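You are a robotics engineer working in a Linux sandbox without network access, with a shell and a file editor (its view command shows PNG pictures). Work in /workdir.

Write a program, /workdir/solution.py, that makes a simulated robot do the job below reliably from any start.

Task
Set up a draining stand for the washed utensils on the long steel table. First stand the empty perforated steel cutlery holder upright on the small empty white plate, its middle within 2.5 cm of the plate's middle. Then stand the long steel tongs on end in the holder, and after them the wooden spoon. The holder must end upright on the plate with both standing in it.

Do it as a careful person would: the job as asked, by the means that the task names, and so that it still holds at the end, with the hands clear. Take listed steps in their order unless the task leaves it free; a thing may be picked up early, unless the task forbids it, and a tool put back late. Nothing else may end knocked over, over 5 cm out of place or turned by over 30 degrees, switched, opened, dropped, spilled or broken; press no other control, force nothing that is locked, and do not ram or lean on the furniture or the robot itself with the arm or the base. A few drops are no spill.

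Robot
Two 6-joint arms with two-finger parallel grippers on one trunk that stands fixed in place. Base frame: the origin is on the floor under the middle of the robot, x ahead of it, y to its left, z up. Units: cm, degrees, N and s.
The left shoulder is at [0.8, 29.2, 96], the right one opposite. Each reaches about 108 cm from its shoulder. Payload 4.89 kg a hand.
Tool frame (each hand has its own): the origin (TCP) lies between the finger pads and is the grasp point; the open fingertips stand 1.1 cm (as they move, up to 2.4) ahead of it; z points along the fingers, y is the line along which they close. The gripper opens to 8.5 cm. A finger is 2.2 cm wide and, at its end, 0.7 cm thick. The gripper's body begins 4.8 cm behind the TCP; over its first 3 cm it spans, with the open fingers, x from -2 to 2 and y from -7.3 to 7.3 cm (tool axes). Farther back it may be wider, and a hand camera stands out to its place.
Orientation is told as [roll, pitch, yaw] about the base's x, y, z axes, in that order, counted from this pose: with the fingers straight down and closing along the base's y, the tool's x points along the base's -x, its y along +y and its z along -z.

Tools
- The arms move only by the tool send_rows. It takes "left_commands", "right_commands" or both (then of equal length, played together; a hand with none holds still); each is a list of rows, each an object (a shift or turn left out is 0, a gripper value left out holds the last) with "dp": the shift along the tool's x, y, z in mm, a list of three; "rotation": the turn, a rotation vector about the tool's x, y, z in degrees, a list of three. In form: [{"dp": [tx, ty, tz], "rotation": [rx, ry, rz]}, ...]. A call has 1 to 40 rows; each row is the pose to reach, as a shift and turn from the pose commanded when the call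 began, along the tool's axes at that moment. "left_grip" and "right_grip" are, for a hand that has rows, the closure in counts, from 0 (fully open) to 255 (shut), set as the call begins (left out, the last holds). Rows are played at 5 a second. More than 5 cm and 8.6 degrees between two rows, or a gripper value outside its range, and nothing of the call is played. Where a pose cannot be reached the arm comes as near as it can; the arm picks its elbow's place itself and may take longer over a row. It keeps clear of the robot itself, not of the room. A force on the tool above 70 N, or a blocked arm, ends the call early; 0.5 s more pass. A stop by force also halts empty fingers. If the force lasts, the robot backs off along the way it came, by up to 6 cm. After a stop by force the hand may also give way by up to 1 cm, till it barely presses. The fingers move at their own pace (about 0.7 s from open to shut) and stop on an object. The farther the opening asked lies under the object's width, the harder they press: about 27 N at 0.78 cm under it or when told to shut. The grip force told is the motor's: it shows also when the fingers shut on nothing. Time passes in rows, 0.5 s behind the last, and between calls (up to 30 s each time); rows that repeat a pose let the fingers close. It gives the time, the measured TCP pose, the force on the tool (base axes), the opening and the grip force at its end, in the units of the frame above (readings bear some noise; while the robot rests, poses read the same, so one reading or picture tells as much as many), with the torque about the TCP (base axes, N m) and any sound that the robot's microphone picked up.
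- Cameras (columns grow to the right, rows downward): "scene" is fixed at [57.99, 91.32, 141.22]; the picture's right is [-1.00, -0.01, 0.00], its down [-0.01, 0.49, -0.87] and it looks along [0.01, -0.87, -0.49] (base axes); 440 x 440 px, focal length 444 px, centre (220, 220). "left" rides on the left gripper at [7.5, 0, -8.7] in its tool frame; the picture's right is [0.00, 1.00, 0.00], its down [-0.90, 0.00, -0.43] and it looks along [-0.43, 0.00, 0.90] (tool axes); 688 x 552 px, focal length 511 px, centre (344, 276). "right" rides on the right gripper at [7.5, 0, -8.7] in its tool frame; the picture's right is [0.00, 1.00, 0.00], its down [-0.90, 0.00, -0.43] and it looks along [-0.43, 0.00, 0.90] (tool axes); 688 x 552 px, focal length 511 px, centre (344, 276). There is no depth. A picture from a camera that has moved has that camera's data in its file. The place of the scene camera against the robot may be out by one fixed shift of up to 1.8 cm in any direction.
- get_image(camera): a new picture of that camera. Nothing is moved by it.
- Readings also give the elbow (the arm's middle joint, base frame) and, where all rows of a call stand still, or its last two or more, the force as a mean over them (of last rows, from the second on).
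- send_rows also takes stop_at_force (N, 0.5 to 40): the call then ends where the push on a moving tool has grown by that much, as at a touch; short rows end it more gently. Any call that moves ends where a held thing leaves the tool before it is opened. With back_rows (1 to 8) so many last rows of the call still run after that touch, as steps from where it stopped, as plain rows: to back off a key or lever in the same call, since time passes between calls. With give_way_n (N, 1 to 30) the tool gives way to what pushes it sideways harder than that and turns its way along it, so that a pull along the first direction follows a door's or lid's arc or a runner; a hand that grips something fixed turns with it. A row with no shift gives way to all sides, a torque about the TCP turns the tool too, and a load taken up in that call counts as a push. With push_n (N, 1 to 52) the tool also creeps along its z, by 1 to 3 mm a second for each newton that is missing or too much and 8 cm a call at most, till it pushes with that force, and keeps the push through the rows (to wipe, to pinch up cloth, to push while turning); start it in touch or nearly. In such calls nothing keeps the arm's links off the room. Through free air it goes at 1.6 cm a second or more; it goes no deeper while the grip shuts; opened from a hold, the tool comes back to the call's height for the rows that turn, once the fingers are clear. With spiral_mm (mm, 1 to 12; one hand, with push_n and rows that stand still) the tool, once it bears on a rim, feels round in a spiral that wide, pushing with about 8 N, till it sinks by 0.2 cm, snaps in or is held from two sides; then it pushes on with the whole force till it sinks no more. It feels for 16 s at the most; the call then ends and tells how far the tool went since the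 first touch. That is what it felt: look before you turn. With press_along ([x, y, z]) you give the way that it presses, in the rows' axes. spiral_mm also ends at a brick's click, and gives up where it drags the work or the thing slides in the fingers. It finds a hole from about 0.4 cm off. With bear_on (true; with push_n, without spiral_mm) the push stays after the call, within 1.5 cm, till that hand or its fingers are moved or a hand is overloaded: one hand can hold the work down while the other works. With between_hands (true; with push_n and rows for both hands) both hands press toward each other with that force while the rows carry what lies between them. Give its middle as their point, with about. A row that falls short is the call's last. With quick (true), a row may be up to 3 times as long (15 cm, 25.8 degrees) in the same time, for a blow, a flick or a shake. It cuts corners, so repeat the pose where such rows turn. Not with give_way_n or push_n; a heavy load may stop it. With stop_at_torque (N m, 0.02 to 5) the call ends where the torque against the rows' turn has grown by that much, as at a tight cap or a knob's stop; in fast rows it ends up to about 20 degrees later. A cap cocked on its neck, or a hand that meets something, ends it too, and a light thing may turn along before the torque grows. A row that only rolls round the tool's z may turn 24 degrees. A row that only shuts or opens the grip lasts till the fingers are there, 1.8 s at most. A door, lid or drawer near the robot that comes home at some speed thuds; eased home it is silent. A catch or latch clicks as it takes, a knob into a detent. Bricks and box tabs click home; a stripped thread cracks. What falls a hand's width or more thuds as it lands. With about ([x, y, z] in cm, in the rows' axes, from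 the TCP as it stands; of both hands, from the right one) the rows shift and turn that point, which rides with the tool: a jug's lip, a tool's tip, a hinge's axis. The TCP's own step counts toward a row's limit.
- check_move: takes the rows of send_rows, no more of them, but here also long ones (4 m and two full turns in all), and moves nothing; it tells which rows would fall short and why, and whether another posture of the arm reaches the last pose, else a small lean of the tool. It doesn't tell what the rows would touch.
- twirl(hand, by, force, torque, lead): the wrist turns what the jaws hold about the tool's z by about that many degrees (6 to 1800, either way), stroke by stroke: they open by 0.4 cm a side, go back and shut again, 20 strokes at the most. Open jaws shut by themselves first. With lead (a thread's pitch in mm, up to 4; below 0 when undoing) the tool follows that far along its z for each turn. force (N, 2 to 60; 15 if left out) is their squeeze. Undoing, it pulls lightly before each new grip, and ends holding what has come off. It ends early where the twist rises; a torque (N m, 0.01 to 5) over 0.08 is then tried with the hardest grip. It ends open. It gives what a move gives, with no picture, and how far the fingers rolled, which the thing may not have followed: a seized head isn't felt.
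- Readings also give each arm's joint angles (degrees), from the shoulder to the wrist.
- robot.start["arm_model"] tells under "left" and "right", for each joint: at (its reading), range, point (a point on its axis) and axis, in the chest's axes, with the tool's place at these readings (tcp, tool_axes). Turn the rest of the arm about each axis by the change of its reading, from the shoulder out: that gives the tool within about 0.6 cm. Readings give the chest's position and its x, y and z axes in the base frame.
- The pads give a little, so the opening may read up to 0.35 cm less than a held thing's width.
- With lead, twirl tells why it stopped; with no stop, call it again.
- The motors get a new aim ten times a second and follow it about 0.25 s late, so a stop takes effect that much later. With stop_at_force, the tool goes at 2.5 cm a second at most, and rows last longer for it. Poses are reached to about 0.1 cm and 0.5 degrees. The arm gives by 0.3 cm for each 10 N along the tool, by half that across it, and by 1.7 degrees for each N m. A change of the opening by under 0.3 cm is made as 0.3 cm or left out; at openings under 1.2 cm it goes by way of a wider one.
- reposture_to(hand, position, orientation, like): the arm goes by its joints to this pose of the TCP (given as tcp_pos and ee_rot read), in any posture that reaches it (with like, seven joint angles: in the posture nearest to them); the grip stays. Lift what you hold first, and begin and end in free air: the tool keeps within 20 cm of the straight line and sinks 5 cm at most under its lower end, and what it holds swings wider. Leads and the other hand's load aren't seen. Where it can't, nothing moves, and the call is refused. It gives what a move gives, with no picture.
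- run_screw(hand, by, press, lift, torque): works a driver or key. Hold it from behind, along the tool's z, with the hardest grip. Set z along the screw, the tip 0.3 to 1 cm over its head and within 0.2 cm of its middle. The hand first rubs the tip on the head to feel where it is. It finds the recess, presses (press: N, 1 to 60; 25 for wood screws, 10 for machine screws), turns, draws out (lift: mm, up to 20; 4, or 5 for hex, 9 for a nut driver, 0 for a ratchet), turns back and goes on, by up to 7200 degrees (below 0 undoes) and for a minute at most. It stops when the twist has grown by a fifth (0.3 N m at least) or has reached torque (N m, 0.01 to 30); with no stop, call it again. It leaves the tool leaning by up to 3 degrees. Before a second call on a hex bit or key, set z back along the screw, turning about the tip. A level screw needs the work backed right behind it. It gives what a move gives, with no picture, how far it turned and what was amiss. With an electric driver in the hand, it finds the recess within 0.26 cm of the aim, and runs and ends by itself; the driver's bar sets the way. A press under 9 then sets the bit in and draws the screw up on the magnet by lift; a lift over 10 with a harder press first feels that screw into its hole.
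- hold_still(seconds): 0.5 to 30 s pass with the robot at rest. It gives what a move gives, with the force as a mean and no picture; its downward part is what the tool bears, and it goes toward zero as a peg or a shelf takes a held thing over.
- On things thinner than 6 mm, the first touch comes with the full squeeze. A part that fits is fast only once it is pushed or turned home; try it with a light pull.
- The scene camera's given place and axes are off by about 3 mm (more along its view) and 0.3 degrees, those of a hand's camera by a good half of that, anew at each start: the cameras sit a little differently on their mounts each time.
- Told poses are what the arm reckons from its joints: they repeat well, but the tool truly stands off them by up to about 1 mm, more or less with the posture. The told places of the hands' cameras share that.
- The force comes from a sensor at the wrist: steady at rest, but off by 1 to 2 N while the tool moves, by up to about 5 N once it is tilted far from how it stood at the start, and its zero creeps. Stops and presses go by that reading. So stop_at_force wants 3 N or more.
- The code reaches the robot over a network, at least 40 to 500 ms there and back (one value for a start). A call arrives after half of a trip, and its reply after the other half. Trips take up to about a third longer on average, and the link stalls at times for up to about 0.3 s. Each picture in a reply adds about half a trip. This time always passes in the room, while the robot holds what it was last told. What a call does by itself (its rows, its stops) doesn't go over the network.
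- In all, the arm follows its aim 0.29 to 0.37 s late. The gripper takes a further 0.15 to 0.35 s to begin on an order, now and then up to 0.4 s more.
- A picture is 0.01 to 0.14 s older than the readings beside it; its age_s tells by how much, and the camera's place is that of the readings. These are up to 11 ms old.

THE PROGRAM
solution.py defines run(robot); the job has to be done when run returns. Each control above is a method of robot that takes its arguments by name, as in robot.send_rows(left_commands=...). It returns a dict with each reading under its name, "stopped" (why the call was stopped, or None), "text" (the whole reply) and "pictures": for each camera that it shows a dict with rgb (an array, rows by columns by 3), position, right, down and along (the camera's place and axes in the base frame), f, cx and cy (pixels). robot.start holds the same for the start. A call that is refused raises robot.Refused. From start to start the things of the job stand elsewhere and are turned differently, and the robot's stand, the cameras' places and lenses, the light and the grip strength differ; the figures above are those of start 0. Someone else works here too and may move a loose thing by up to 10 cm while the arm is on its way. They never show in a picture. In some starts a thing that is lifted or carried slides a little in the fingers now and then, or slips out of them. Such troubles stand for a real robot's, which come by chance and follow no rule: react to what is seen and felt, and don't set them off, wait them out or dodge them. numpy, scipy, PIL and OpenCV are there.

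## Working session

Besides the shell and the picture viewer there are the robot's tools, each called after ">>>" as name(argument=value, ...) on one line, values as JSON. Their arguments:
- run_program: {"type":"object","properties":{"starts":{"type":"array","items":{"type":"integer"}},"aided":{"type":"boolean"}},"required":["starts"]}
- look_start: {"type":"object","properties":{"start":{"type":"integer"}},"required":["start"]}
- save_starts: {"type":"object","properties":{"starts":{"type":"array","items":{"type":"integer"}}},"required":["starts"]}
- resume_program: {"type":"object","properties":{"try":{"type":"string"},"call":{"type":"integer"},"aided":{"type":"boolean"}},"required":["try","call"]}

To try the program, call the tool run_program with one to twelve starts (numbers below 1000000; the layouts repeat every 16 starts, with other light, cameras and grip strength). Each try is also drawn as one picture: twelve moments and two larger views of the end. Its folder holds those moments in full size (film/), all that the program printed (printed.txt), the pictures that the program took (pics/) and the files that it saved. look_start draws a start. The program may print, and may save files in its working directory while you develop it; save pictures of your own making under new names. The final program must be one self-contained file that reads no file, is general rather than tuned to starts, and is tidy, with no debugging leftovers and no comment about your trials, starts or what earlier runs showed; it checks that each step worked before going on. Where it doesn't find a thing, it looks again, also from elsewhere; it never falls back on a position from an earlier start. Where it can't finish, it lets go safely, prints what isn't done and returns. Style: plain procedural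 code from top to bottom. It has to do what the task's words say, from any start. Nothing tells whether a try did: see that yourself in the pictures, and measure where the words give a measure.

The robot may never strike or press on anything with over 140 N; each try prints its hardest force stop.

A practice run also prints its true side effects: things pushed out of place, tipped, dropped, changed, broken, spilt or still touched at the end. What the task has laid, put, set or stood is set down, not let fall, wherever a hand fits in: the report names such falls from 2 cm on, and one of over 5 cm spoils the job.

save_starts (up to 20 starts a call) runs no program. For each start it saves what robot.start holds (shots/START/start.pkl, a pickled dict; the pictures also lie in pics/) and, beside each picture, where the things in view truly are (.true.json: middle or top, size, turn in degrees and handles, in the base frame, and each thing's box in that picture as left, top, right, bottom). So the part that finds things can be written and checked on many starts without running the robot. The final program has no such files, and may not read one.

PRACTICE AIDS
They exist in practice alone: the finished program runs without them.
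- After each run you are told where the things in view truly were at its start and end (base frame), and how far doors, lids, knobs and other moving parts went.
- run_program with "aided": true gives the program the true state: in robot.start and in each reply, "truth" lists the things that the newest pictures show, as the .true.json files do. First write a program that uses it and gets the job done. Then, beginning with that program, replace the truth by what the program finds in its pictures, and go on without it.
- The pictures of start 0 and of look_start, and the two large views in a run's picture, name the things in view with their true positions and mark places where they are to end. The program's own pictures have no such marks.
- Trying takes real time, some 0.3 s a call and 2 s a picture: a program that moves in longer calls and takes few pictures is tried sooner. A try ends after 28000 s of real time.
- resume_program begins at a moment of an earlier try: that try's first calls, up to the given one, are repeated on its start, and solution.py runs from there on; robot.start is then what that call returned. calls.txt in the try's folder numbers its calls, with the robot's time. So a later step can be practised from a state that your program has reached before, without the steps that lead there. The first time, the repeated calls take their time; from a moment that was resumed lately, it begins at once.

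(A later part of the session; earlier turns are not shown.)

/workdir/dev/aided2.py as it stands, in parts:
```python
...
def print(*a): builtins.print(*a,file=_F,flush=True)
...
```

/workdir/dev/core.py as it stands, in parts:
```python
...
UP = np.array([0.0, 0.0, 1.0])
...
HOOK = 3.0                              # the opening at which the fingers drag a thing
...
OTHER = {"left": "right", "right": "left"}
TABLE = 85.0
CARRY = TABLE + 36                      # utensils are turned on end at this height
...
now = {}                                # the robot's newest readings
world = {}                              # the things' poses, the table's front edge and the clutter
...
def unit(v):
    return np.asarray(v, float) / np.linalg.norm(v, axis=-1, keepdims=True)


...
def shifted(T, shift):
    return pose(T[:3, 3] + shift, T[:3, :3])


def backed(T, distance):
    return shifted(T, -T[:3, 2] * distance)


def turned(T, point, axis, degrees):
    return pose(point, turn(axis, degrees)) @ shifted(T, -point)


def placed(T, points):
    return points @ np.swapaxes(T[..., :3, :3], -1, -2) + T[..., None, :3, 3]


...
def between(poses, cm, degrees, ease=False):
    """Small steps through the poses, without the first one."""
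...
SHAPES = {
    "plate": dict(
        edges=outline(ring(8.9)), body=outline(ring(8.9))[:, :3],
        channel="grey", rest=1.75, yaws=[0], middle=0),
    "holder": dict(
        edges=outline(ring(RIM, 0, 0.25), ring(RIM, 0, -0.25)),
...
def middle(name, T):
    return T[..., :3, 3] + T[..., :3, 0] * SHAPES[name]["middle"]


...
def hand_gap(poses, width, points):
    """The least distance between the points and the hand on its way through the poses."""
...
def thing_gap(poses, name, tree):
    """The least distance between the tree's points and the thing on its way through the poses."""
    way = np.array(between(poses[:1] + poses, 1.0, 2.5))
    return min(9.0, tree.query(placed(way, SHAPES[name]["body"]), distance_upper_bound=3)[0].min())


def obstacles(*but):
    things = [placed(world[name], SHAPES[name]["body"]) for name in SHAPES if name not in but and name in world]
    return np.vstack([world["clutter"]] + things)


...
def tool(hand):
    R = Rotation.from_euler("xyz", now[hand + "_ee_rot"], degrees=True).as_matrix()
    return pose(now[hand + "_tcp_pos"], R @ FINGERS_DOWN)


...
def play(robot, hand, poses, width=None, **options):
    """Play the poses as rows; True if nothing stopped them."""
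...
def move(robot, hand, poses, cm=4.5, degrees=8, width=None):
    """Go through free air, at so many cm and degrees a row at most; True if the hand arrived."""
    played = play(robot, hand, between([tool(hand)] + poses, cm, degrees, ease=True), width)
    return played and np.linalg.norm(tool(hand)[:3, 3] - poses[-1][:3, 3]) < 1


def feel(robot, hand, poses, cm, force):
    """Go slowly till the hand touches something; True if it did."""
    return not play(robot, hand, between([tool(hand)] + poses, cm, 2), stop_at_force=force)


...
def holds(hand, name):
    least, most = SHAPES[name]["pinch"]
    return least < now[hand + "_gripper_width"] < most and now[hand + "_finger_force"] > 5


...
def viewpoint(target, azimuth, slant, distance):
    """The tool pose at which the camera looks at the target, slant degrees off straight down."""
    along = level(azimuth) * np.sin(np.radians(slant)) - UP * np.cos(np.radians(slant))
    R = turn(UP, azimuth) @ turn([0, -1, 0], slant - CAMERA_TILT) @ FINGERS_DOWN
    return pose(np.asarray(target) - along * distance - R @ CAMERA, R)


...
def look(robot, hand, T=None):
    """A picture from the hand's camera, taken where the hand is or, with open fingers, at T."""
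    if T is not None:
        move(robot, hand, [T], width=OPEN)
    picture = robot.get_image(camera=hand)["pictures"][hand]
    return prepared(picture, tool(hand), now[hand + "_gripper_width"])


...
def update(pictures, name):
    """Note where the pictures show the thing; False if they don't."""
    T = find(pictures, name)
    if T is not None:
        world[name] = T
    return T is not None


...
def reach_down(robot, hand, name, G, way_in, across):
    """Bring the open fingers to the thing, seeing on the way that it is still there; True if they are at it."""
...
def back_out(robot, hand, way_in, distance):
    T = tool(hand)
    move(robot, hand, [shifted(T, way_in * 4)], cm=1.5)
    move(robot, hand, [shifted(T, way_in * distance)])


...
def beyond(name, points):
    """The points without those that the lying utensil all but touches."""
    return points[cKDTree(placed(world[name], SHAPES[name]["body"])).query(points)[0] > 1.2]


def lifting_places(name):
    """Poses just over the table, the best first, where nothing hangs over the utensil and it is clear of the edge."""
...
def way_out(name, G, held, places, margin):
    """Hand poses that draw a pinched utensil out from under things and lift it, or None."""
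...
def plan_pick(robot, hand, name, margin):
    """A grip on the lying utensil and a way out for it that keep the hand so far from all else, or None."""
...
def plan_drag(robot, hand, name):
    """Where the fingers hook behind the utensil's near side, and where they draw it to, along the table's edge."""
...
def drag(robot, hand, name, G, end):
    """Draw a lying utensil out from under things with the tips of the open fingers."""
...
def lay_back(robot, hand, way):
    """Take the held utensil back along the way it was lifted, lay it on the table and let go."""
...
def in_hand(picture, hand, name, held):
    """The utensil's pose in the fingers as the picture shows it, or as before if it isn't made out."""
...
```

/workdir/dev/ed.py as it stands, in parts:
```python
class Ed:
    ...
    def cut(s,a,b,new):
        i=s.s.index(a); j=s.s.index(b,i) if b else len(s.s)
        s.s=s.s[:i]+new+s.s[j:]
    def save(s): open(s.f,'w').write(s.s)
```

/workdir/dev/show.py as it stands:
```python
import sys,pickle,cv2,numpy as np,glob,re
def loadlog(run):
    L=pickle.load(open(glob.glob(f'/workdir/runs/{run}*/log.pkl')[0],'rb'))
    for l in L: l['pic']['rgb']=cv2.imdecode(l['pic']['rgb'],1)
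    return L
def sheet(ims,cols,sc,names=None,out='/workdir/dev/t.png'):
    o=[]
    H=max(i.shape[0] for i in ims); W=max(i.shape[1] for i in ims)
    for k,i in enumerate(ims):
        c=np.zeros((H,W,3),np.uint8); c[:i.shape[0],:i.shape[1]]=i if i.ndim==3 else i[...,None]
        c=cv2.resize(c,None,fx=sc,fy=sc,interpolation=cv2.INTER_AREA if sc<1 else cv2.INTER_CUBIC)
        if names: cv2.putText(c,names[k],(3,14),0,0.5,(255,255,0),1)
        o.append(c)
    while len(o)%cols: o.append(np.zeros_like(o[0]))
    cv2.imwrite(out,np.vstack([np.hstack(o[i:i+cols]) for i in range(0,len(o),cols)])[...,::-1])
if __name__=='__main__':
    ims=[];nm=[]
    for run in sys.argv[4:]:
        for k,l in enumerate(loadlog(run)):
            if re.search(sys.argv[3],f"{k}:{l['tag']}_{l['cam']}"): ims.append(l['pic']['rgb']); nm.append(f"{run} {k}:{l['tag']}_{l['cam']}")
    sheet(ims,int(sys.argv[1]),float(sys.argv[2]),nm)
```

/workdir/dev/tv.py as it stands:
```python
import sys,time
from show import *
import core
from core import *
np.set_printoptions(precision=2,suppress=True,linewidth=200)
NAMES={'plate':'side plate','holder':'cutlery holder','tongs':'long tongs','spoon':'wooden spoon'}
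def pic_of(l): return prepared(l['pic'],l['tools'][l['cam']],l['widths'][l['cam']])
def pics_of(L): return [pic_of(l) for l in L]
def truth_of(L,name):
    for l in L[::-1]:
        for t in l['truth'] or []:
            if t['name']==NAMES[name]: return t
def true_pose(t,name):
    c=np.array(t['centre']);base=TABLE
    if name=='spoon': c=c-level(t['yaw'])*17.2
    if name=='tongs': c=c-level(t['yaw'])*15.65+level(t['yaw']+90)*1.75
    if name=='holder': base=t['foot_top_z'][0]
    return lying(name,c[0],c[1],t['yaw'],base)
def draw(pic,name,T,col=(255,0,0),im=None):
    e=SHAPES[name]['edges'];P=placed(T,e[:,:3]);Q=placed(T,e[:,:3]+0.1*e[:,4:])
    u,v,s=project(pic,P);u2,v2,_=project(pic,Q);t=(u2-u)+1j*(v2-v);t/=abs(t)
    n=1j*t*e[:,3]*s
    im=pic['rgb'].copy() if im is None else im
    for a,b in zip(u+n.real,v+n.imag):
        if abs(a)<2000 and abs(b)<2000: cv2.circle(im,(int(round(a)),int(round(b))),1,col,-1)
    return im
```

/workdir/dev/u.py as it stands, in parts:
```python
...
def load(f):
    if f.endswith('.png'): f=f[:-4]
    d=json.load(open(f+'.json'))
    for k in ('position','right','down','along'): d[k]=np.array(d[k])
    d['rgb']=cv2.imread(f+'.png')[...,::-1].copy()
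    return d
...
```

>>> resume_program(try="015_start33", call=77, aided=true)

```text
start 33: the program ran to its end; ended at 280 s after 62 calls; force stops 0; side effects: long tongs is still touched; picture: runs/026_start33/film.png
truly, at the start (base frame, cm): cutlery holder middle [87.5, 19.7, 91.8], turned 87.0 degrees; side plate middle [81.6, -0.3, 85.9], turned 75.0 degrees; long tongs middle [74.4, -42.7, 86.3], turned -77.0 degrees; wooden spoon middle [76.0, 30.8, 85.8], turned -90.0 degrees
truly, at the end (base frame, cm): cutlery holder middle [80.9, -0.7, 92.5], turned 66.0 degrees; side plate middle [81.6, -0.3, 85.9], turned 75.0 degrees; long tongs middle [74.4, -42.6, 88.6], turned -77.0 degrees; wooden spoon middle [76.0, 30.8, 85.8], turned -90.0 degrees; tongs arm middle [79.2, -44.0, 89.1], turned to -0.0 degrees (shut 0.0, open 14.0); griddle turner middle [81.4, -45.6, 95.8], turned -74.0 degrees; table spoon middle [82.8, -62.5, 93.5], turned -87.0 degrees; table fork middle [89.0, -58.8, 94.9], turned -105.0 degrees; serving spoon middle [88.3, -40.7, 100.0], turned 119.0 degrees; marker pen middle [73.6, -66.8, 85.9], turned -156.0 degrees; tall steel pot middle [94.1, -39.9, 95.0], turned -90.0 degrees; table fork middle [81.7, -66.5, 97.0], turned 102.0 degrees; serving spoon middle [90.0, -37.3, 99.3], turned 136.0 degrees; table spoon middle [82.4, -65.9, 94.2], turned -84.0 degrees; serving spoon middle [93.5, -45.8, 100.0], turned -62.0 degrees; table spoon middle [79.9, -70.4, 97.0], turned 69.0 degrees
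truly, parts that move: tongs arm turns from 0 (shut) to 14 (open) degrees: -0 at the start, -0 to -0 on the way, -0 at the end
up 129.3 [([74.4, -42.7, 88.6], -77.0, 9), ([82.2, -44.5, 99.4], -75.0, 9)]
  wait 135.1 [([74.4, -42.7, 88.5], -77.0, 9), ([82.2, -44.5, 99.4], -74.0, 9)]
down 136.9 [([74.5, -42.8, 86.4], -77.0, 9), ([82.2, -44.5, 99.4], -74.0, 9)]
  wait 143.1 [([75.1, -42.6, 86.3], -76.0, 0), ([82.2, -44.5, 99.4], -74.0, 9)]
grip 145.8 [([74.5, -42.7, 86.4], -77.0, 10), ([82.2, -44.5, 99.4], -74.0, 9)]
up 147.6 [([74.3, -42.7, 88.5], -77.0, 10), ([82.2, -44.5, 99.3], -74.0, 9)]
  wait 153.3 [([74.3, -42.7, 88.5], -77.0, 9), ([81.4, -45.6, 95.8], -74.0, 29)]
down 155.2 [([74.4, -42.7, 86.4], -77.0, 9), ([81.4, -45.6, 95.8], -74.0, 29)]
  wait 161.2 [([75.1, -42.6, 86.3], -75.0, 0), ([81.4, -45.6, 95.8], -74.0, 29)]
  wait 178.8 [([75.1, -42.6, 86.3], -75.0, 0), ([81.4, -45.6, 95.8], -74.0, 29)]
grip 183.3 [([74.5, -42.7, 86.4], -77.0, 10), ([81.4, -45.6, 95.8], -74.0, 29)]
up 185.2 [([74.3, -42.7, 88.5], -77.0, 10), ([81.4, -45.6, 95.8], -74.0, 29)]
  wait 190.8 [([74.3, -42.7, 88.5], -77.0, 9), ([81.4, -45.6, 95.8], -74.0, 29)]
down 192.7 [([74.4, -42.6, 86.4], -77.0, 10), ([81.4, -45.6, 95.8], -74.0, 29)]
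  wait 198.7 [([75.3, -42.5, 86.3], -75.0, 0), ([81.4, -45.6, 95.8], -74.0, 29)]
  wait 219.7 [([75.3, -42.5, 86.3], -75.0, 0), ([81.4, -45.6, 95.8], -74.0, 29)]
grip 227.8 [([74.6, -42.6, 86.4], -77.0, 10), ([81.4, -45.6, 95.8], -74.0, 29)]
up 229.4 [([74.5, -42.8, 88.4], -77.0, 10), ([81.4, -45.6, 95.8], -74.0, 29)]
  wait 235.1 [([74.5, -42.8, 88.4], -77.0, 10), ([81.4, -45.6, 95.8], -74.0, 29)]
down 236.9 [([74.4, -42.7, 86.4], -77.0, 9), ([81.4, -45.6, 95.8], -74.0, 29)]
  wait 243.0 [([75.1, -42.6, 86.3], -75.0, 0), ([81.4, -45.6, 95.8], -74.0, 29)]
  wait 264.0 [([75.1, -42.6, 86.3], -75.0, 0), ([81.4, -45.6, 95.8], -74.0, 29)]
grip 271.9 [([74.2, -42.7, 86.4], -77.0, 9), ([81.4, -45.6, 95.8], -74.0, 29)]
up 273.8 [([74.4, -42.6, 88.6], -77.0, 10), ([81.4, -45.6, 95.8], -74.0, 29)]
  wait 279.5 [([74.4, -42.6, 88.6], -77.0, 10), ([81.4, -45.6, 95.8], -74.0, 29)]
```

```bash
cd /workdir; ls runs/026_start33/pics | head -50 | tr '\n' ' '; ls runs/02[0-3]_start32/pics | tr '\n' ' '; python3 - <<'EOF'
import cv2,glob,numpy as np
a=sorted(glob.glob('/workdir/runs/026_start33/pics/*left.png'))
b=sorted(glob.glob('/workdir/runs/023_start32/pics/*left.png'))
ims=[cv2.imread(f) for f in (a[1],a[-1],b[1],b[-1])]
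cv2.imwrite('/workdir/dev/t.png',np.vstack([np.hstack(ims[:2]),np.hstack(ims[2:])]))
EOF
```

```text
098_left.json 098_left.png 100_left.json 100_left.png 103_left.json 103_left.png 105_left.json 105_left.png 109_left.json 109_left.png 111_left.json 111_left.png 113_left.json 113_left.png 116_left.json 116_left.png 118_left.json 118_left.png 121_left.json 121_left.png 126_left.json 126_left.png 129_left.json 129_left.png 131_left.json 131_left.png 134_left.json 134_left.png 136_left.json 136_left.png 139_left.json 139_left.png 144_left.json 144_left.png 147_left.json 147_left.png 149_left.json 149_left.png 152_left.json 152_left.png 154_left.json 154_left.png 157_left.json 157_left.png 162_left.json 162_left.png 165_left.json 165_left.png 167_left.json 167_left.png runs/020_start32/pics: 129_left.json 129_left.png 134_left.json 134_left.png  runs/021_start32/pics: 121_left.json 121_left.png 123_left.json 123_left.png 125_left.json 125_left.png 128_left.json 128_left.png 130_left.json 130_left.png 132_left.json 132_left.png 134_left.json 134_left.png 136_left.json 136_left.png 138_left.json 138_left.png 141_left.json 141_left.png 143_left.json 143_left.png 145_left.json 145_left.png 147_left.json 147_left.png  runs/022_start32/pics: 121_left.json 121_left.png 123_left.json 123_left.png 125_left.json 125_left.png 128_left.json 128_left.png 130_left.json 130_left.png 132_left.json 132_left.png 134_left.json 134_left.png 137_left.json 137_left.png 139_left.json 139_left.png 141_left.json 141_left.png 143_left.json 143_left.png 146_left.json 146_left.png 148_left.json 148_left.png 150_left.json 150_left.png 152_left.json 152_left.png 154_left.json 154_left.png 156_left.json 156_left.png 158_left.json 158_left.png  runs/023_start32/pics: 121_left.json 121_left.png 124_left.json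 124_left.png 126_left.json 126_left.png 128_left.json 128_left.png 130_left.json 130_left.png 132_left.json 132_left.png 134_left.json 134_left.png 137_left.json 137_left.png 139_left.json 139_left.png 141_left.json 141_left.png 143_left.json 143_left.png 
```

View /workdir/dev/t.png

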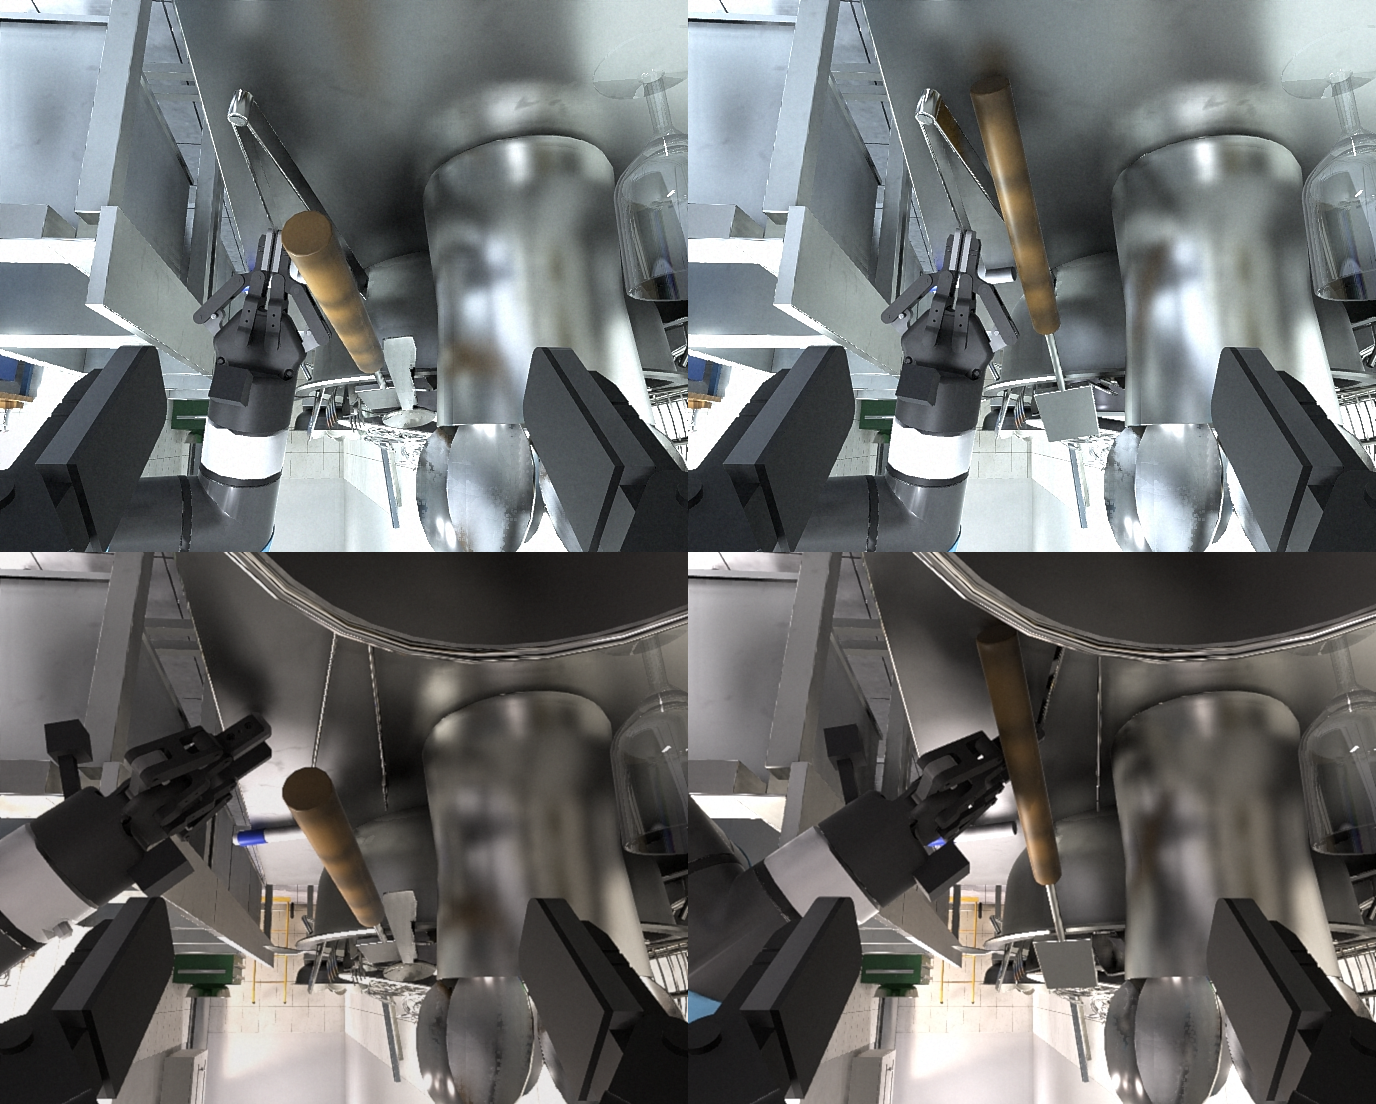

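```bash
cd /workdir; for r in 021 022 023; do echo $r; cut -c1-170 runs/${r}_start32/printed.txt; done; sed -n 93,99p runs/015_start32/calls.txt
```

```text
021
0 150.2 [73.57, -38.7, 87.56] [0.0, 0.3, 0.5] [('long tong', [73.1, -37.2, 86.3]), ('griddle t', [77.2, -44.5, 99.4])]
1 151.6 [73.2, -38.73, 87.57] [1.0, 0.7, 1.4] [('long tong', [73.0, -37.2, 86.3]), ('griddle t', [77.2, -44.5, 99.4])]
2 153.1 [72.69, -38.69, 87.6] [2.1, 0.7, 3.7] [('long tong', [72.5, -37.2, 86.3]), ('griddle t', [77.2, -44.5, 99.4])]
3 154.5 [72.34, -38.7, 87.62] [2.0, 1.2, 3.6] [('long tong', [72.2, -37.2, 86.3]), ('griddle t', [77.2, -44.5, 99.4])]
4 156.0 [71.94, -38.71, 87.63] [2.2, -0.4, 4.7] [('long tong', [71.9, -37.2, 86.3]), ('griddle t', [77.2, -44.5, 99.3])]
5 157.4 [71.4, -38.74, 87.51] [1.8, 0.2, 4.4] [('long tong', [71.2, -37.2, 86.3]), ('griddle t', [76.3, -45.0, 96.2])]
6 158.9 [71.11, -38.68, 87.55] [2.6, -0.2, 4.1] [('long tong', [70.9, -37.2, 86.3]), ('griddle t', [76.2, -45.0, 96.2])]
7 160.4 [70.55, -38.71, 87.57] [2.2, 1.0, 3.9] [('long tong', [70.4, -37.2, 86.3]), ('griddle t', [76.1, -44.9, 96.2])]
8 161.8 [70.25, -38.68, 87.57] [3.0, 0.5, 5.5] [('long tong', [70.1, -37.2, 86.3]), ('griddle t', [76.1, -44.9, 96.2])]
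9 163.4 [69.77, -38.71, 87.58] [2.7, 0.3, 5.3] [('long tong', [69.6, -37.2, 86.3]), ('griddle t', [76.0, -44.9, 96.2])]
10 164.8 [69.38, -38.71, 87.62] [2.8, 0.4, 5.7] [('long tong', [69.2, -37.2, 86.3]), ('griddle t', [75.9, -44.9, 96.2])]
11 166.2 [69.04, -38.68, 87.57] [3.5, 0.2, 6.9] [('long tong', [68.8, -37.2, 86.3]), ('griddle t', [75.8, -44.9, 96.2])]
[{'name': 'griddle turner', 'centre': [75.8, -44.9, 96.2], 'size': [42.0, 6.0, 2.5], 'yaw': -71.0, 'tilt': 24, 'foot_top_z': [86.4, 106.0]}] ['cutlery holder', 'griddle t
022
press 150.6 [73.8, -38.69, 87.35] [-2.7, 0.2, 4.8] [[73.1, -37.2, 86.3], [77.2, -44.5, 99.4]]
press 152.0 [73.79, -38.7, 87.34] [-3.3, 1.1, 13.2] [[73.1, -37.2, 86.3], [77.2, -44.5, 99.4]]
press 153.5 [73.82, -38.67, 87.33] [-5.7, 1.4, 22.9] [[73.1, -37.2, 86.3], [77.2, -44.5, 99.4]]
up 156.3 [73.79, -38.75, 88.64] [0.6, 0.5, 0.1] [[73.1, -37.2, 86.3], [77.2, -44.5, 99.4]]
air 158.7 [72.06, -38.73, 89.82] [0.8, 0.3, 0.9] [[73.1, -37.2, 86.3], [77.2, -44.5, 99.4]]
air 160.7 [70.56, -38.7, 89.77] [0.4, 0.3, 0.5] [[73.1, -37.2, 86.3], [77.2, -44.5, 99.4]]
air 162.6 [69.08, -38.68, 89.78] [0.8, 0.3, 0.3] [[73.1, -37.2, 86.3], [77.2, -44.5, 99.4]]
in 167.8 [73.58, -38.79, 88.47] [0.3, 0.4, 1.3] [[73.1, -37.2, 86.3], [77.2, -44.5, 99.4]]
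drag 169.2 [72.94, -38.69, 88.44] [0.7, 0.4, 0.6] [[73.1, -37.2, 86.3], [77.2, -44.5, 99.4]]
drag 170.6 [72.37, -38.67, 88.5] [1.1, 0.1, 1.1] [[73.1, -37.2, 86.3], [77.2, -44.5, 99.4]]
drag 171.9 [71.82, -38.77, 88.59] [0.8, 0.8, 1.4] [[72.8, -37.2, 86.3], [77.2, -44.5, 99.4]]
drag 173.3 [71.18, -38.68, 88.57] [1.9, 0.6, 3.2] [[72.2, -37.2, 86.3], [77.2, -44.5, 99.4]]
drag 174.7 [70.61, -38.7, 88.59] [1.9, 0.4, 3.1] [[71.6, -37.2, 86.3], [77.2, -44.5, 99.3]]
drag 176.1 [69.94, -38.7, 88.52] [1.2, 0.2, 1.0] [[70.9, -37.1, 86.3], [77.0, -45.1, 96.2]]
drag 177.4 [69.35, -38.74, 88.62] [1.4, 0.7, 2.3] [[70.4, -37.1, 86.3], [76.9, -45.1, 96.2]]
drag 178.8 [68.78, -38.68, 88.68] [1.6, 0.9, 2.0] [[69.9, -37.0, 86.3], [76.9, -45.1, 96.2]]
drag 180.2 [68.13, -38.71, 88.76] [1.9, 0.8, 5.2] [[69.3, -37.0, 86.3], [76.7, -45.2, 96.2]]
023
front 154.4 [66.59, -38.68, 87.89] [0.7, 0.1, 1.0] [([73.1, -37.2, 86.3], -85.0), ([77.2, -44.5, 99.4], -74.0)]
push 156.8 [68.57, -38.7, 87.85] [-0.2, 0.3, 0.8] [([73.1, -37.2, 86.3], -85.0), ([77.2, -44.5, 99.4], -74.0)]
push 158.1 [69.16, -38.74, 87.87] [-0.1, 0.0, 0.6] [([73.1, -37.2, 86.3], -85.0), ([77.2, -44.5, 99.4], -74.0)]
push 159.5 [69.76, -38.69, 87.89] [0.0, 0.1, 0.7] [([73.1, -37.2, 86.3], -85.0), ([77.2, -44.5, 99.4], -74.0)]
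push 160.7 [70.3, -38.7, 87.81] [0.0, 0.3, 0.5] [([73.1, -37.2, 86.3], -85.0), ([77.2, -44.5, 99.4], -74.0)]
push 161.9 [70.77, -38.77, 87.94] [-0.5, 0.2, 2.0] [([73.4, -37.2, 86.3], -85.0), ([77.2, -44.5, 99.4], -74.0)]
push 163.2 [71.31, -38.71, 87.86] [-1.0, 0.1, 2.5] [([73.9, -37.2, 86.3], -86.0), ([77.2, -44.5, 99.4], -74.0)]
push 164.6 [71.94, -38.69, 87.84] [0.0, 0.8, 2.0] [([74.6, -37.2, 86.3], -86.0), ([77.2, -44.5, 99.3], -74.0)]
push 165.8 [72.45, -38.68, 87.86] [-0.4, 0.2, 1.3] [([75.1, -37.2, 86.3], -85.0), ([76.3, -45.2, 95.9], -73.0)]
push 167.2 [73.03, -38.78, 87.92] [-1.6, 0.1, 3.4] [([75.6, -37.2, 86.3], -85.0), ([76.4, -45.0, 95.6], -75.0)]
93 139.4 s send_rows
94 143.6 s send_rows
95 144.5 s send_rows
96 144.6 s get_image
97 148.0 s send_rows
98 148.8 s send_rows
99 150.3 s send_rows
```

```bash
cd /workdir/dev; cat > diag.py <<'EOF'


def run(robot):
    now.update(robot.start)
    look(robot,"left",viewpoint([75,-42,93],-85,72,42))
    T=tool("right")
    def rep(k):
        r=robot.get_image(camera="left")
        print(k,now["time"],now["right_tcp_pos"],now["right_contact_force"],[(t["centre"],t["yaw"]) for t in r["truth"] if t["name"] in("griddle turner","long tongs")])
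    end=shifted(T,[-6,0,0.4])
    play(robot,"right",between([T,end],2,6)); rep("drag")
    now.update(robot.hold_still(seconds=0.5)); rep("w")
    move(robot,"right",[shifted(tool("right"),-tool("right")[:3,0]*0.5)]); rep("off")
    back_out(robot,"right",-tool("right")[:3,2],25); rep("out")
EOF
cat core.py diag.py > ../solution.py
```

```text
(no output)
```

>>> resume_program(try="015_start32", call=95, aided=true)

```text
start 32: the program ran to its end; ended at 157 s after 11 calls; force stops 0; side effects: heap fill was pushed out of place; heap tool was pushed out of place; heap paddle was pushed out of place; picture: runs/027_start32/film.png
truly, at the start (base frame, cm): cutlery holder middle [82.0, 16.2, 91.8], turned 72.0 degrees; side plate middle [75.6, -5.1, 85.9], turned 14.0 degrees; long tongs middle [69.4, -42.7, 86.3], turned -77.0 degrees; wooden spoon middle [71.0, 30.8, 85.8], turned -90.0 degrees
truly, at the end (base frame, cm): cutlery holder middle [74.9, -5.3, 92.5], turned 47.0 degrees; side plate middle [75.6, -5.1, 85.9], turned 14.0 degrees; long tongs middle [67.8, -37.2, 86.3], turned -84.0 degrees; wooden spoon middle [71.0, 30.8, 85.8], turned -90.0 degrees; serving spoon middle [88.7, -34.9, 100.4], turned 99.0 degrees; stemmed glass middle [91.5, -25.5, 91.8], turned -90.0 degrees; serving spoon middle [85.0, -37.2, 99.3], turned 136.0 degrees; serving spoon middle [83.4, -40.7, 100.0], turned 119.0 degrees; serving spoon middle [89.9, -37.5, 98.3], turned 75.0 degrees; table spoon middle [102.0, -10.5, 100.0], turned -110.0 degrees; griddle turner middle [76.5, -45.7, 95.8], turned -75.0 degrees; table fork middle [101.1, -15.2, 100.4], turned -68.0 degrees; tongs arm middle [72.4, -39.2, 86.0], turned to -0.0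 degrees (shut 0.0, open 14.0); table fork middle [102.0, -11.6, 98.6], turned -96.0 degrees; brass stand middle [96.2, 0.5, 97.0], turned -82.0 degrees; serving spoon middle [85.8, -43.4, 99.7], turned 92.0 degrees
truly, parts that move: tongs arm turns from 0 (shut) to 14 (open) degrees: -0 at the start, -0 to -0 on the way, -0 at the end
drag 150.6 [67.61, -38.67, 88.02] [1.5, 0.3, 1.8] [([67.9, -37.2, 86.3], -85.0), ([77.2, -44.5, 99.3], -74.0)]
w 151.7 [67.59, -38.67, 87.94] [0.5, 0.5, 0.6] [([67.8, -37.2, 86.3], -84.0), ([76.5, -45.7, 95.8], -75.0)]
off 152.7 [67.89, -38.7, 88.35] [0.2, 0.4, 0.9] [([67.8, -37.2, 86.3], -84.0), ([76.5, -45.7, 95.8], -75.0)]
out 156.7 [48.77, -37.91, 104.46] [0.5, 0.2, 0.6] [([67.8, -37.2, 86.3], -84.0), ([76.5, -45.7, 95.8], -75.0)]
```

```bash
cd /workdir/dev; sed -i 's/end=shifted(T,\[-6,0,0.4\])/end=shifted(T,[-7.6,0,0.4])/' diag.py; cat core.py diag.py > ../solution.py
```

```text
(no output)
```

>>> resume_program(try="015_start32", call=95, aided=true)

```text
start 32: the program ran to its end; ended at 157 s after 11 calls; force stops 0; side effects: none; picture: runs/028_start32/film.png
truly, at the start (base frame, cm): cutlery holder middle [82.0, 16.2, 91.8], turned 72.0 degrees; side plate middle [75.6, -5.1, 85.9], turned 14.0 degrees; long tongs middle [69.4, -42.7, 86.3], turned -77.0 degrees; wooden spoon middle [71.0, 30.8, 85.8], turned -90.0 degrees
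truly, at the end (base frame, cm): cutlery holder middle [74.9, -5.3, 92.5], turned 47.0 degrees; side plate middle [75.6, -5.1, 85.9], turned 14.0 degrees; long tongs middle [66.1, -37.2, 86.3], turned -84.0 degrees; wooden spoon middle [71.0, 30.8, 85.8], turned -90.0 degrees; serving spoon middle [88.7, -34.9, 100.4], turned 99.0 degrees; stemmed glass middle [91.5, -25.5, 91.8], turned -90.0 degrees; serving spoon middle [85.0, -37.2, 99.3], turned 136.0 degrees; serving spoon middle [83.4, -40.7, 100.0], turned 119.0 degrees; serving spoon middle [89.9, -37.5, 98.3], turned 75.0 degrees; table spoon middle [102.0, -10.5, 100.0], turned -110.0 degrees; table fork middle [101.1, -15.2, 100.4], turned -68.0 degrees; tongs arm middle [70.8, -39.2, 86.0], turned to -0.0 degrees (shut 0.0, open 14.0); table fork middle [102.0, -11.6, 98.6], turned -96.0 degrees; griddle turner middle [76.0, -45.1, 95.6], turned -73.0 degrees; brass stand middle [96.2, 0.5, 97.0], turned -82.0 degrees; serving spoon middle [85.8, -43.4, 99.7], turned 92.0 degrees
truly, parts that move: tongs arm turns from 0 (shut) to 14 (open) degrees: -0 at the start, -0 to -0 on the way, -0 at the end
drag 150.6 [65.96, -38.7, 87.93] [1.5, 0.2, 2.1] [([66.2, -37.2, 86.3], -84.0), ([77.2, -44.5, 99.3], -74.0)]
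w 151.7 [65.96, -38.69, 87.94] [0.9, 0.1, 0.2] [([66.1, -37.2, 86.3], -84.0), ([76.0, -45.1, 95.6], -73.0)]
off 152.7 [66.3, -38.73, 88.34] [0.5, 0.3, 0.6] [([66.1, -37.2, 86.3], -84.0), ([76.0, -45.1, 95.6], -73.0)]
out 156.7 [47.19, -37.96, 104.45] [0.8, 0.0, 0.1] [([66.1, -37.2, 86.3], -84.0), ([76.0, -45.1, 95.6], -73.0)]
```

```bash
cd /workdir/dev; cp core.py core_v3.py; cat ed.py; cat t8.py; python3 - <<'EOF'
import pickle,glob
for f in sorted(glob.glob('/workdir/runs/*/world.pkl')):
    w=pickle.load(open(f,'rb'))
    if 'clutter' in w: print(f,w['edge'],len(w['clutter']))
EOF
```

```text
class Ed:
    def __init__(s,f='core.py'): s.f=f; s.s=open(f).read()
    def rep(s,a,b):
        assert s.s.count(a)==1,(s.s.count(a),a)
        s.s=s.s.replace(a,b)
    def cut(s,a,b,new):
        i=s.s.index(a); j=s.s.index(b,i) if b else len(s.s)
        s.s=s.s[:i]+new+s.s[j:]
    def save(s): open(s.f,'w').write(s.s)
from tv import *
import pickle,glob
W=pickle.load(open(glob.glob(f'../runs/012*/world.pkl')[0],'rb'))
L=loadlog('012');world.update(L[28]['world']);world['clutter']=np.vstack([W['clutter'],W['clutter']-UP*1.5])
T0=true_pose(truth_of(L[:10],'tongs'),'tongs')
core.reachable=lambda *a:True
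for dx,dy,yaw in [(0,0,0),(0.4,0,0),(-1.7,3,-6),(3.4,6.7,-8),(0,8,0),(0,8,-12),(2,6,10),(2,9,5),(5,7,-10),(6,8,0),(4,4,-12),(1,5,-5),(-2,8,-6),(-2,-4,-10)]:
    world['tongs']=shifted(turned(T0,middle('tongs',T0),UP,yaw),[dx,dy,0]);t=time.time()
    p=plan_pick(None,'right','tongs',1.4);s=''
    if p: s=f"G {p[0][:3,3]} roll {np.degrees(np.arcsin(p[0][2,1])):.0f} gap {hand_gap([backed(p[0],30),p[0]]+p[3],2.4,obstacles('tongs')):.1f} L {p[3][1][:3,3]} com {middle('tongs',p[3][1]@p[2])[0]-world['edge']:.1f}"
    else:
        d=plan_drag(None,'right','tongs')
        if d:
            s=f"drag {d[0][:3,3]} z {d[0][:3,2]} gap {hand_gap([backed(d[0],25),d[0]],3,obstacles('tongs')):.1f} -> {d[1][:3,3]}"
            world['tongs']=d[1]@np.linalg.inv(shifted(d[0],-unit(d[0][:3,2]*[1,1,0])*0.7))@world['tongs'];p=plan_pick(None,'right','tongs',1.4)
            s+=f" then {p and p[0][:3,3]} roll {p and round(np.degrees(np.arcsin(p[0][2,1])))}"
        else: s='none; 0.9: %s'%bool(plan_pick(None,'right','tongs',0.9))
    print(dx,dy,yaw,s,'%.1fs'%(time.time()-t))
/workdir/runs/011_start32/world.pkl 64.75 5216
/workdir/runs/012_start32/world.pkl 64.75 5199
/workdir/runs/015_start32/world.pkl 64.75 10514
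/workdir/runs/015_start33/world.pkl 69.25 8958
/workdir/runs/015_start34/world.pkl 69.75 9512
```

```bash
cd /workdir/dev; cat > /tmp/e1.py <<'EOF'
import sys; sys.path.insert(0,'/workdir/dev')
from ed import Ed
e=Ed()
e.rep('''    return np.vstack([world["clutter"]] + things)

''','''    return np.vstack([world["clutter"]] + things)


def thinned(points, cell):
    return points[np.unique(np.round(points / cell), axis=0, return_index=True)[1]]


def around(points, centre, radius):
    return points[np.linalg.norm(points[:, :2] - centre[:2], axis=1) < radius]


def with_space_below(points):
    """The points and the space under them, for what hangs over the table may tip down."""
    below = (points - np.arange(0, 30, 2)[:, None, None] * UP).reshape(-1, 3)
    return thinned(below[below[:, 2] > TABLE + 1], 0.6)

''')
e.rep('''    points = np.vstack(clouds)
    points = points[np.unique(np.round(points * 2), axis=0, return_index=True)[1]]
''','''    points = thinned(np.vstack(clouds), 0.5)
''')
e.rep('''            arrived = not feel(robot, hand, [shifted(G, way_in)], 0.4, 5)
            arrived = arrived and feel(robot, hand, [shifted(G, UP * 0.4), shifted(G, -UP * 0.7)], 0.08, 4)
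            arrived = arrived and tool(hand)[2, 3] < G[2, 3] + 0.45
''','''            if not feel(robot, hand, [shifted(G, way_in)], 0.4, 5):
                feel(robot, hand, [shifted(G, UP * 0.4), shifted(G, -UP * 0.5)], 0.08, 4)
            arrived = tool(hand)[2, 3] < G[2, 3] + 0.45
''')
e.rep('''distance_upper_bound=1.7)[0].min(1)''','''distance_upper_bound=3)[0].min(1)''')
e.rep('''- 4 * np.minimum(gap, 1.6)''','''- 4 * np.minimum(gap, 2.8)''')
e.cut('def way_out(','def plan_pick(','''def way_out(name, G, held, places, points, margin):
    """Hand poses that draw a pinched utensil out from under things and lift it, or None."""
    tree = cKDTree(beyond(name, obstacles(name)))
    for place in places:
        L = place @ np.linalg.inv(world[name]) @ G
        way = [shifted(G, UP * 1.2), L, shifted(L, UP * (CARRY - L[2, 3]))]
        if thing_gap([P @ held for P in way], name, tree) > margin / 2 and hand_gap(way, 1, points) > margin:
            return way
    return None


''')
e.rep('''    T, points, places = world[name], obstacles(name), lifting_places(name)
''','''    T, places = world[name], lifting_places(name)
    points = with_space_below(around(obstacles(name), middle(name, T), 38))
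''')
e.rep('''way_out(name, G, held, places, margin)
        if way and''','''way_out(name, G, held, places, points, margin)
        if way and''')
e.rep('''        pull = (world["edge"] + 3.2 - point[0]) * share
''','''        pull = (world["edge"] + 3.9 - (middle(name, T) - point) @ back - point[0]) * share
''')
e.cut('def drag(','def lay_back(','''def drag(robot, hand, name, G, end):
    """Draw a lying utensil briskly out from under things with the tips of the open fingers."""
    move(robot, hand, [backed(G, 25)], width=HOOK)
    if reach_down(robot, hand, name, G, -G[:3, 2], G[:3, 0]):
        T = tool(hand)
        play(robot, hand, between([T, shifted(end, UP * (T[2, 3] + 0.4 - end[2, 3]))], 2, 6))
        move(robot, hand, [shifted(tool(hand), -tool(hand)[:3, 0] * 0.5)])
    back_out(robot, hand, -tool(hand)[:3, 2], 25)


''')
e.rep('''    move(robot, hand, way[:2], cm=0.8, degrees=3)
''','''    move(robot, hand, way[:2], cm=2.4, degrees=6)
''')
e.rep('''    near = obstacles(name, "holder", "plate")
    near = near[np.linalg.norm(near[:, :2] - world["holder"][:2, 3], axis=1) < 40]
''','''    near = around(obstacles(name, "holder", "plate"), world["holder"][:3, 3], 40)
''')
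e.rep('''        if holds(hand, name) and (tool(hand) @ held)[2, 3] > option[1][2] + 1.2:
            held = in_hand(look(robot, OTHER[hand]), hand, name, held)
''','')
e.save()
EOF
python3 /tmp/e1.py; cat tv.py | head -40; cat > t8.py <<'EOF'
from tv import *
import pickle,glob,sys
run=sys.argv[1]
W=pickle.load(open(glob.glob(f'../runs/{run}*/world.pkl')[0],'rb'))
L=loadlog(run);k=[i for i,l in enumerate(L) if l['tag']=='locate'][-1 if 0 else 0];world.update(L[k]['world']);world['clutter']=W['clutter']
T0=true_pose(truth_of(L[:10],'tongs'),'tongs'); sh=np.array([T0[0,3]-67.6,T0[1,3]+27.1,0]); print(sh)
core.reachable=lambda *a:True
a,b=np.array([70.6,-27.5,86.2])+sh,np.array([76.2,-45.4,95.7])+sh
H=cKDTree(a+np.linspace(0,1.3,80)[:,None]*(b-a))
def tg(T): return H.query(placed(T,SHAPES['tongs']['body']))[0].min()-1.2
def desc(p): return f"G {p[0][:3,3]-sh} roll {np.degrees(np.arcsin(p[0][2,1])):.0f} handgap {hand_gap([backed(p[0],30),p[0]]+p[3],2.4,H.data)-1.2:.1f} com {middle('tongs',p[3][1]@p[2])[0]-world['edge']:.1f} tg {tg(p[3][1]@p[2]):.1f}"
for dx,dy,yaw in [(0,0,0),(0.4,0,0),(-1.7,3,-6),(3.4,6.7,-8),(0,8,0),(0,8,-12),(2,6,10),(2,9,5),(5,7,-10),(6,8,0),(4,4,-12),(1,5,-5),(-2,8,-6),(-2,-4,-10),(8,5,-10)]:
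    world['tongs']=shifted(turned(T0,middle('tongs',T0),UP,yaw),[dx,dy,0]);t=time.time()
    p=plan_pick(None,'right','tongs',1.4);s=''
    if p: s=desc(p)
    else:
        d=plan_drag(None,'right','tongs')
        if d:
            s=f"drag {d[0][:3,3]-sh} gap {hand_gap([backed(d[0],25),d[0]],3,obstacles('tongs')):.1f} -> {d[1][0,3]-sh[0]:.1f}"
            world['tongs']=d[1]@np.linalg.inv(shifted(d[0],-unit(d[0][:3,2]*[1,1,0])*0.7))@world['tongs'];p=plan_pick(None,'right','tongs',1.4)
            s+=f" tg {tg(world['tongs']):.1f} then {p and desc(p)}"
        else: s='none; 0.9: %s'%bool(plan_pick(None,'right','tongs',0.9))
    print(dx,dy,yaw,s,'%.1fs'%(time.time()-t))
EOF
python3 t8.py 015_start32; python3 t8.py 015_start33
```

```text
import sys,time
from show import *
import core
from core import *
np.set_printoptions(precision=2,suppress=True,linewidth=200)
NAMES={'plate':'side plate','holder':'cutlery holder','tongs':'long tongs','spoon':'wooden spoon'}
def pic_of(l): return prepared(l['pic'],l['tools'][l['cam']],l['widths'][l['cam']])
def pics_of(L): return [pic_of(l) for l in L]
def truth_of(L,name):
    for l in L[::-1]:
        for t in l['truth'] or []:
            if t['name']==NAMES[name]: return t
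def true_pose(t,name):
    c=np.array(t['centre']);base=TABLE
    if name=='spoon': c=c-level(t['yaw'])*17.2
    if name=='tongs': c=c-level(t['yaw'])*15.65+level(t['yaw']+90)*1.75
    if name=='holder': base=t['foot_top_z'][0]
    return lying(name,c[0],c[1],t['yaw'],base)
def draw(pic,name,T,col=(255,0,0),im=None):
    e=SHAPES[name]['edges'];P=placed(T,e[:,:3]);Q=placed(T,e[:,:3]+0.1*e[:,4:])
    u,v,s=project(pic,P);u2,v2,_=project(pic,Q);t=(u2-u)+1j*(v2-v);t/=abs(t)
    n=1j*t*e[:,3]*s
    im=pic['rgb'].copy() if im is None else im
    for a,b in zip(u+n.real,v+n.imag):
        if abs(a)<2000 and abs(b)<2000: cv2.circle(im,(int(round(a)),int(round(b))),1,col,-1)
    return im
[-0.02  0.04  0.  ]
0 0 0 G [ 68.69 -46.48  88.03] roll 15 handgap 1.0 com 3.5 tg 1.6 1.5s
0.4 0 0 G [ 69.09 -46.48  88.03] roll 15 handgap 0.6 com 3.4 tg 1.7 1.5s
-1.7 3 -6 G [ 67.25 -46.01  87.63] roll 0 handgap 1.0 com 3.3 tg 1.8 1.2s
3.4 6.7 -8 drag [ 73.7  -37.57  87.31] gap 2.1 -> 67.0 tg 0.5 then G [ 65.93 -39.34  87.92] roll 10 handgap 1.5 com 3.4 tg 1.5 3.0s
0 8 0 drag [ 70.39 -36.4   87.48] gap 2.6 -> 66.9 tg 0.3 then G [ 65.93 -38.37  87.92] roll 10 handgap 1.4 com 3.4 tg 1.5 2.7s
0 8 -12 G [ 67.74 -40.84  88.03] roll 15 handgap 0.9 com 3.5 tg 1.6 1.3s
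2 6 10 drag [ 72.61 -38.55  87.41] gap 2.6 -> 66.9 tg 0.8 then G [ 65.93 -40.73  87.92] roll 10 handgap 1.8 com 3.4 tg 1.6 3.0s
2 9 5 drag [ 72.57 -35.46  87.31] gap 3.0 -> 67.0 tg 0.1 then G [ 65.71 -37.61  88.03] roll 15 handgap 2.1 com 3.3 tg 1.6 2.8s
5 7 -10 drag [ 74.95 -41.72  87.31] gap 1.7 -> 67.0 tg 0.4 then G [ 65.93 -38.95  87.92] roll 10 handgap 1.5 com 3.4 tg 1.7 3.0s
6 8 0 none; 0.9: False 3.8s
4 4 -12 drag [ 73.97 -42.68  87.31] gap 3.0 -> 67.0 tg 1.1 then G [ 65.93 -41.86  87.92] roll 10 handgap 1.9 com 3.4 tg 1.6 3.1s
1 5 -5 drag [ 71.29 -39.32  87.48] gap 2.4 -> 66.9 tg 0.9 then G [ 65.93 -41.17  87.92] roll 10 handgap 1.8 com 3.4 tg 1.7 2.9s
-2 8 -6 G [ 66.35 -38.18  88.03] roll 15 handgap 1.6 com 3.5 tg 1.6 1.2s
-2 -4 -10 G [ 66.76 -49.84  87.63] roll 0 handgap 1.3 com 3.5 tg 1.6 1.1s
8 5 -10 none; 0.9: False 4.3s
[4.98 0.04 0.  ]
0 0 0 G [ 68.69 -46.48  88.03] roll 15 handgap 1.0 com 4.0 tg 1.5 1.5s
0.4 0 0 G [ 69.09 -46.48  88.03] roll 15 handgap 0.6 com 3.9 tg 1.6 1.5s
-1.7 3 -6 G [ 67.25 -44.51  87.63] roll 0 handgap 0.5 com 3.8 tg 1.7 1.2s
3.4 6.7 -8 drag [ 73.62 -40.06  87.31] gap 2.5 -> 66.5 tg 1.0 then G [ 65.43 -39.34  87.92] roll 10 handgap 2.0 com 3.9 tg 1.5 2.9s
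0 8 0 drag [ 70.39 -36.4   87.48] gap 2.7 -> 66.4 tg 0.8 then G [ 65.43 -38.37  87.92] roll 10 handgap 1.9 com 3.9 tg 1.5 2.6s
0 8 -12 drag [ 70.16 -36.19  87.48] gap 2.5 -> 66.4 tg 0.6 then G [ 65.43 -37.87  87.92] roll 10 handgap 1.8 com 3.9 tg 1.6 2.5s
2 6 10 drag [ 72.61 -38.55  87.41] gap 2.3 -> 66.4 tg 1.3 then G [ 65.43 -40.73  87.92] roll 10 handgap 2.2 com 3.9 tg 1.5 2.8s
2 9 5 drag [ 72.57 -35.46  87.31] gap 2.9 -> 66.5 tg 0.6 then G [ 65.43 -37.56  87.92] roll 10 handgap 1.7 com 3.9 tg 1.5 2.8s
5 7 -10 drag [ 74.95 -41.72  87.31] gap 1.5 -> 66.5 tg 0.9 then G [ 65.43 -38.95  87.92] roll 10 handgap 2.0 com 3.9 tg 1.6 3.0s
6 8 0 none; 0.9: False 3.8s
4 4 -12 drag [ 73.97 -42.68  87.31] gap 2.6 -> 66.5 tg 1.6 then G [ 65.63 -41.8   87.79] roll 5 handgap 1.6 com 3.9 tg 1.6 2.9s
1 5 -5 drag [ 71.29 -39.32  87.48] gap 2.3 -> 66.4 tg 1.4 then G [ 65.43 -41.17  87.92] roll 10 handgap 2.3 com 3.9 tg 1.4 2.7s
-2 8 -6 G [ 66.35 -38.18  88.03] roll 15 handgap 1.6 com 3.5 tg 1.6 1.1s
-2 -4 -10 G [ 66.76 -49.84  87.63] roll 0 handgap 2.3 com 3.5 tg 1.8 1.1s
8 5 -10 none; 0.9: False 4.0s
```

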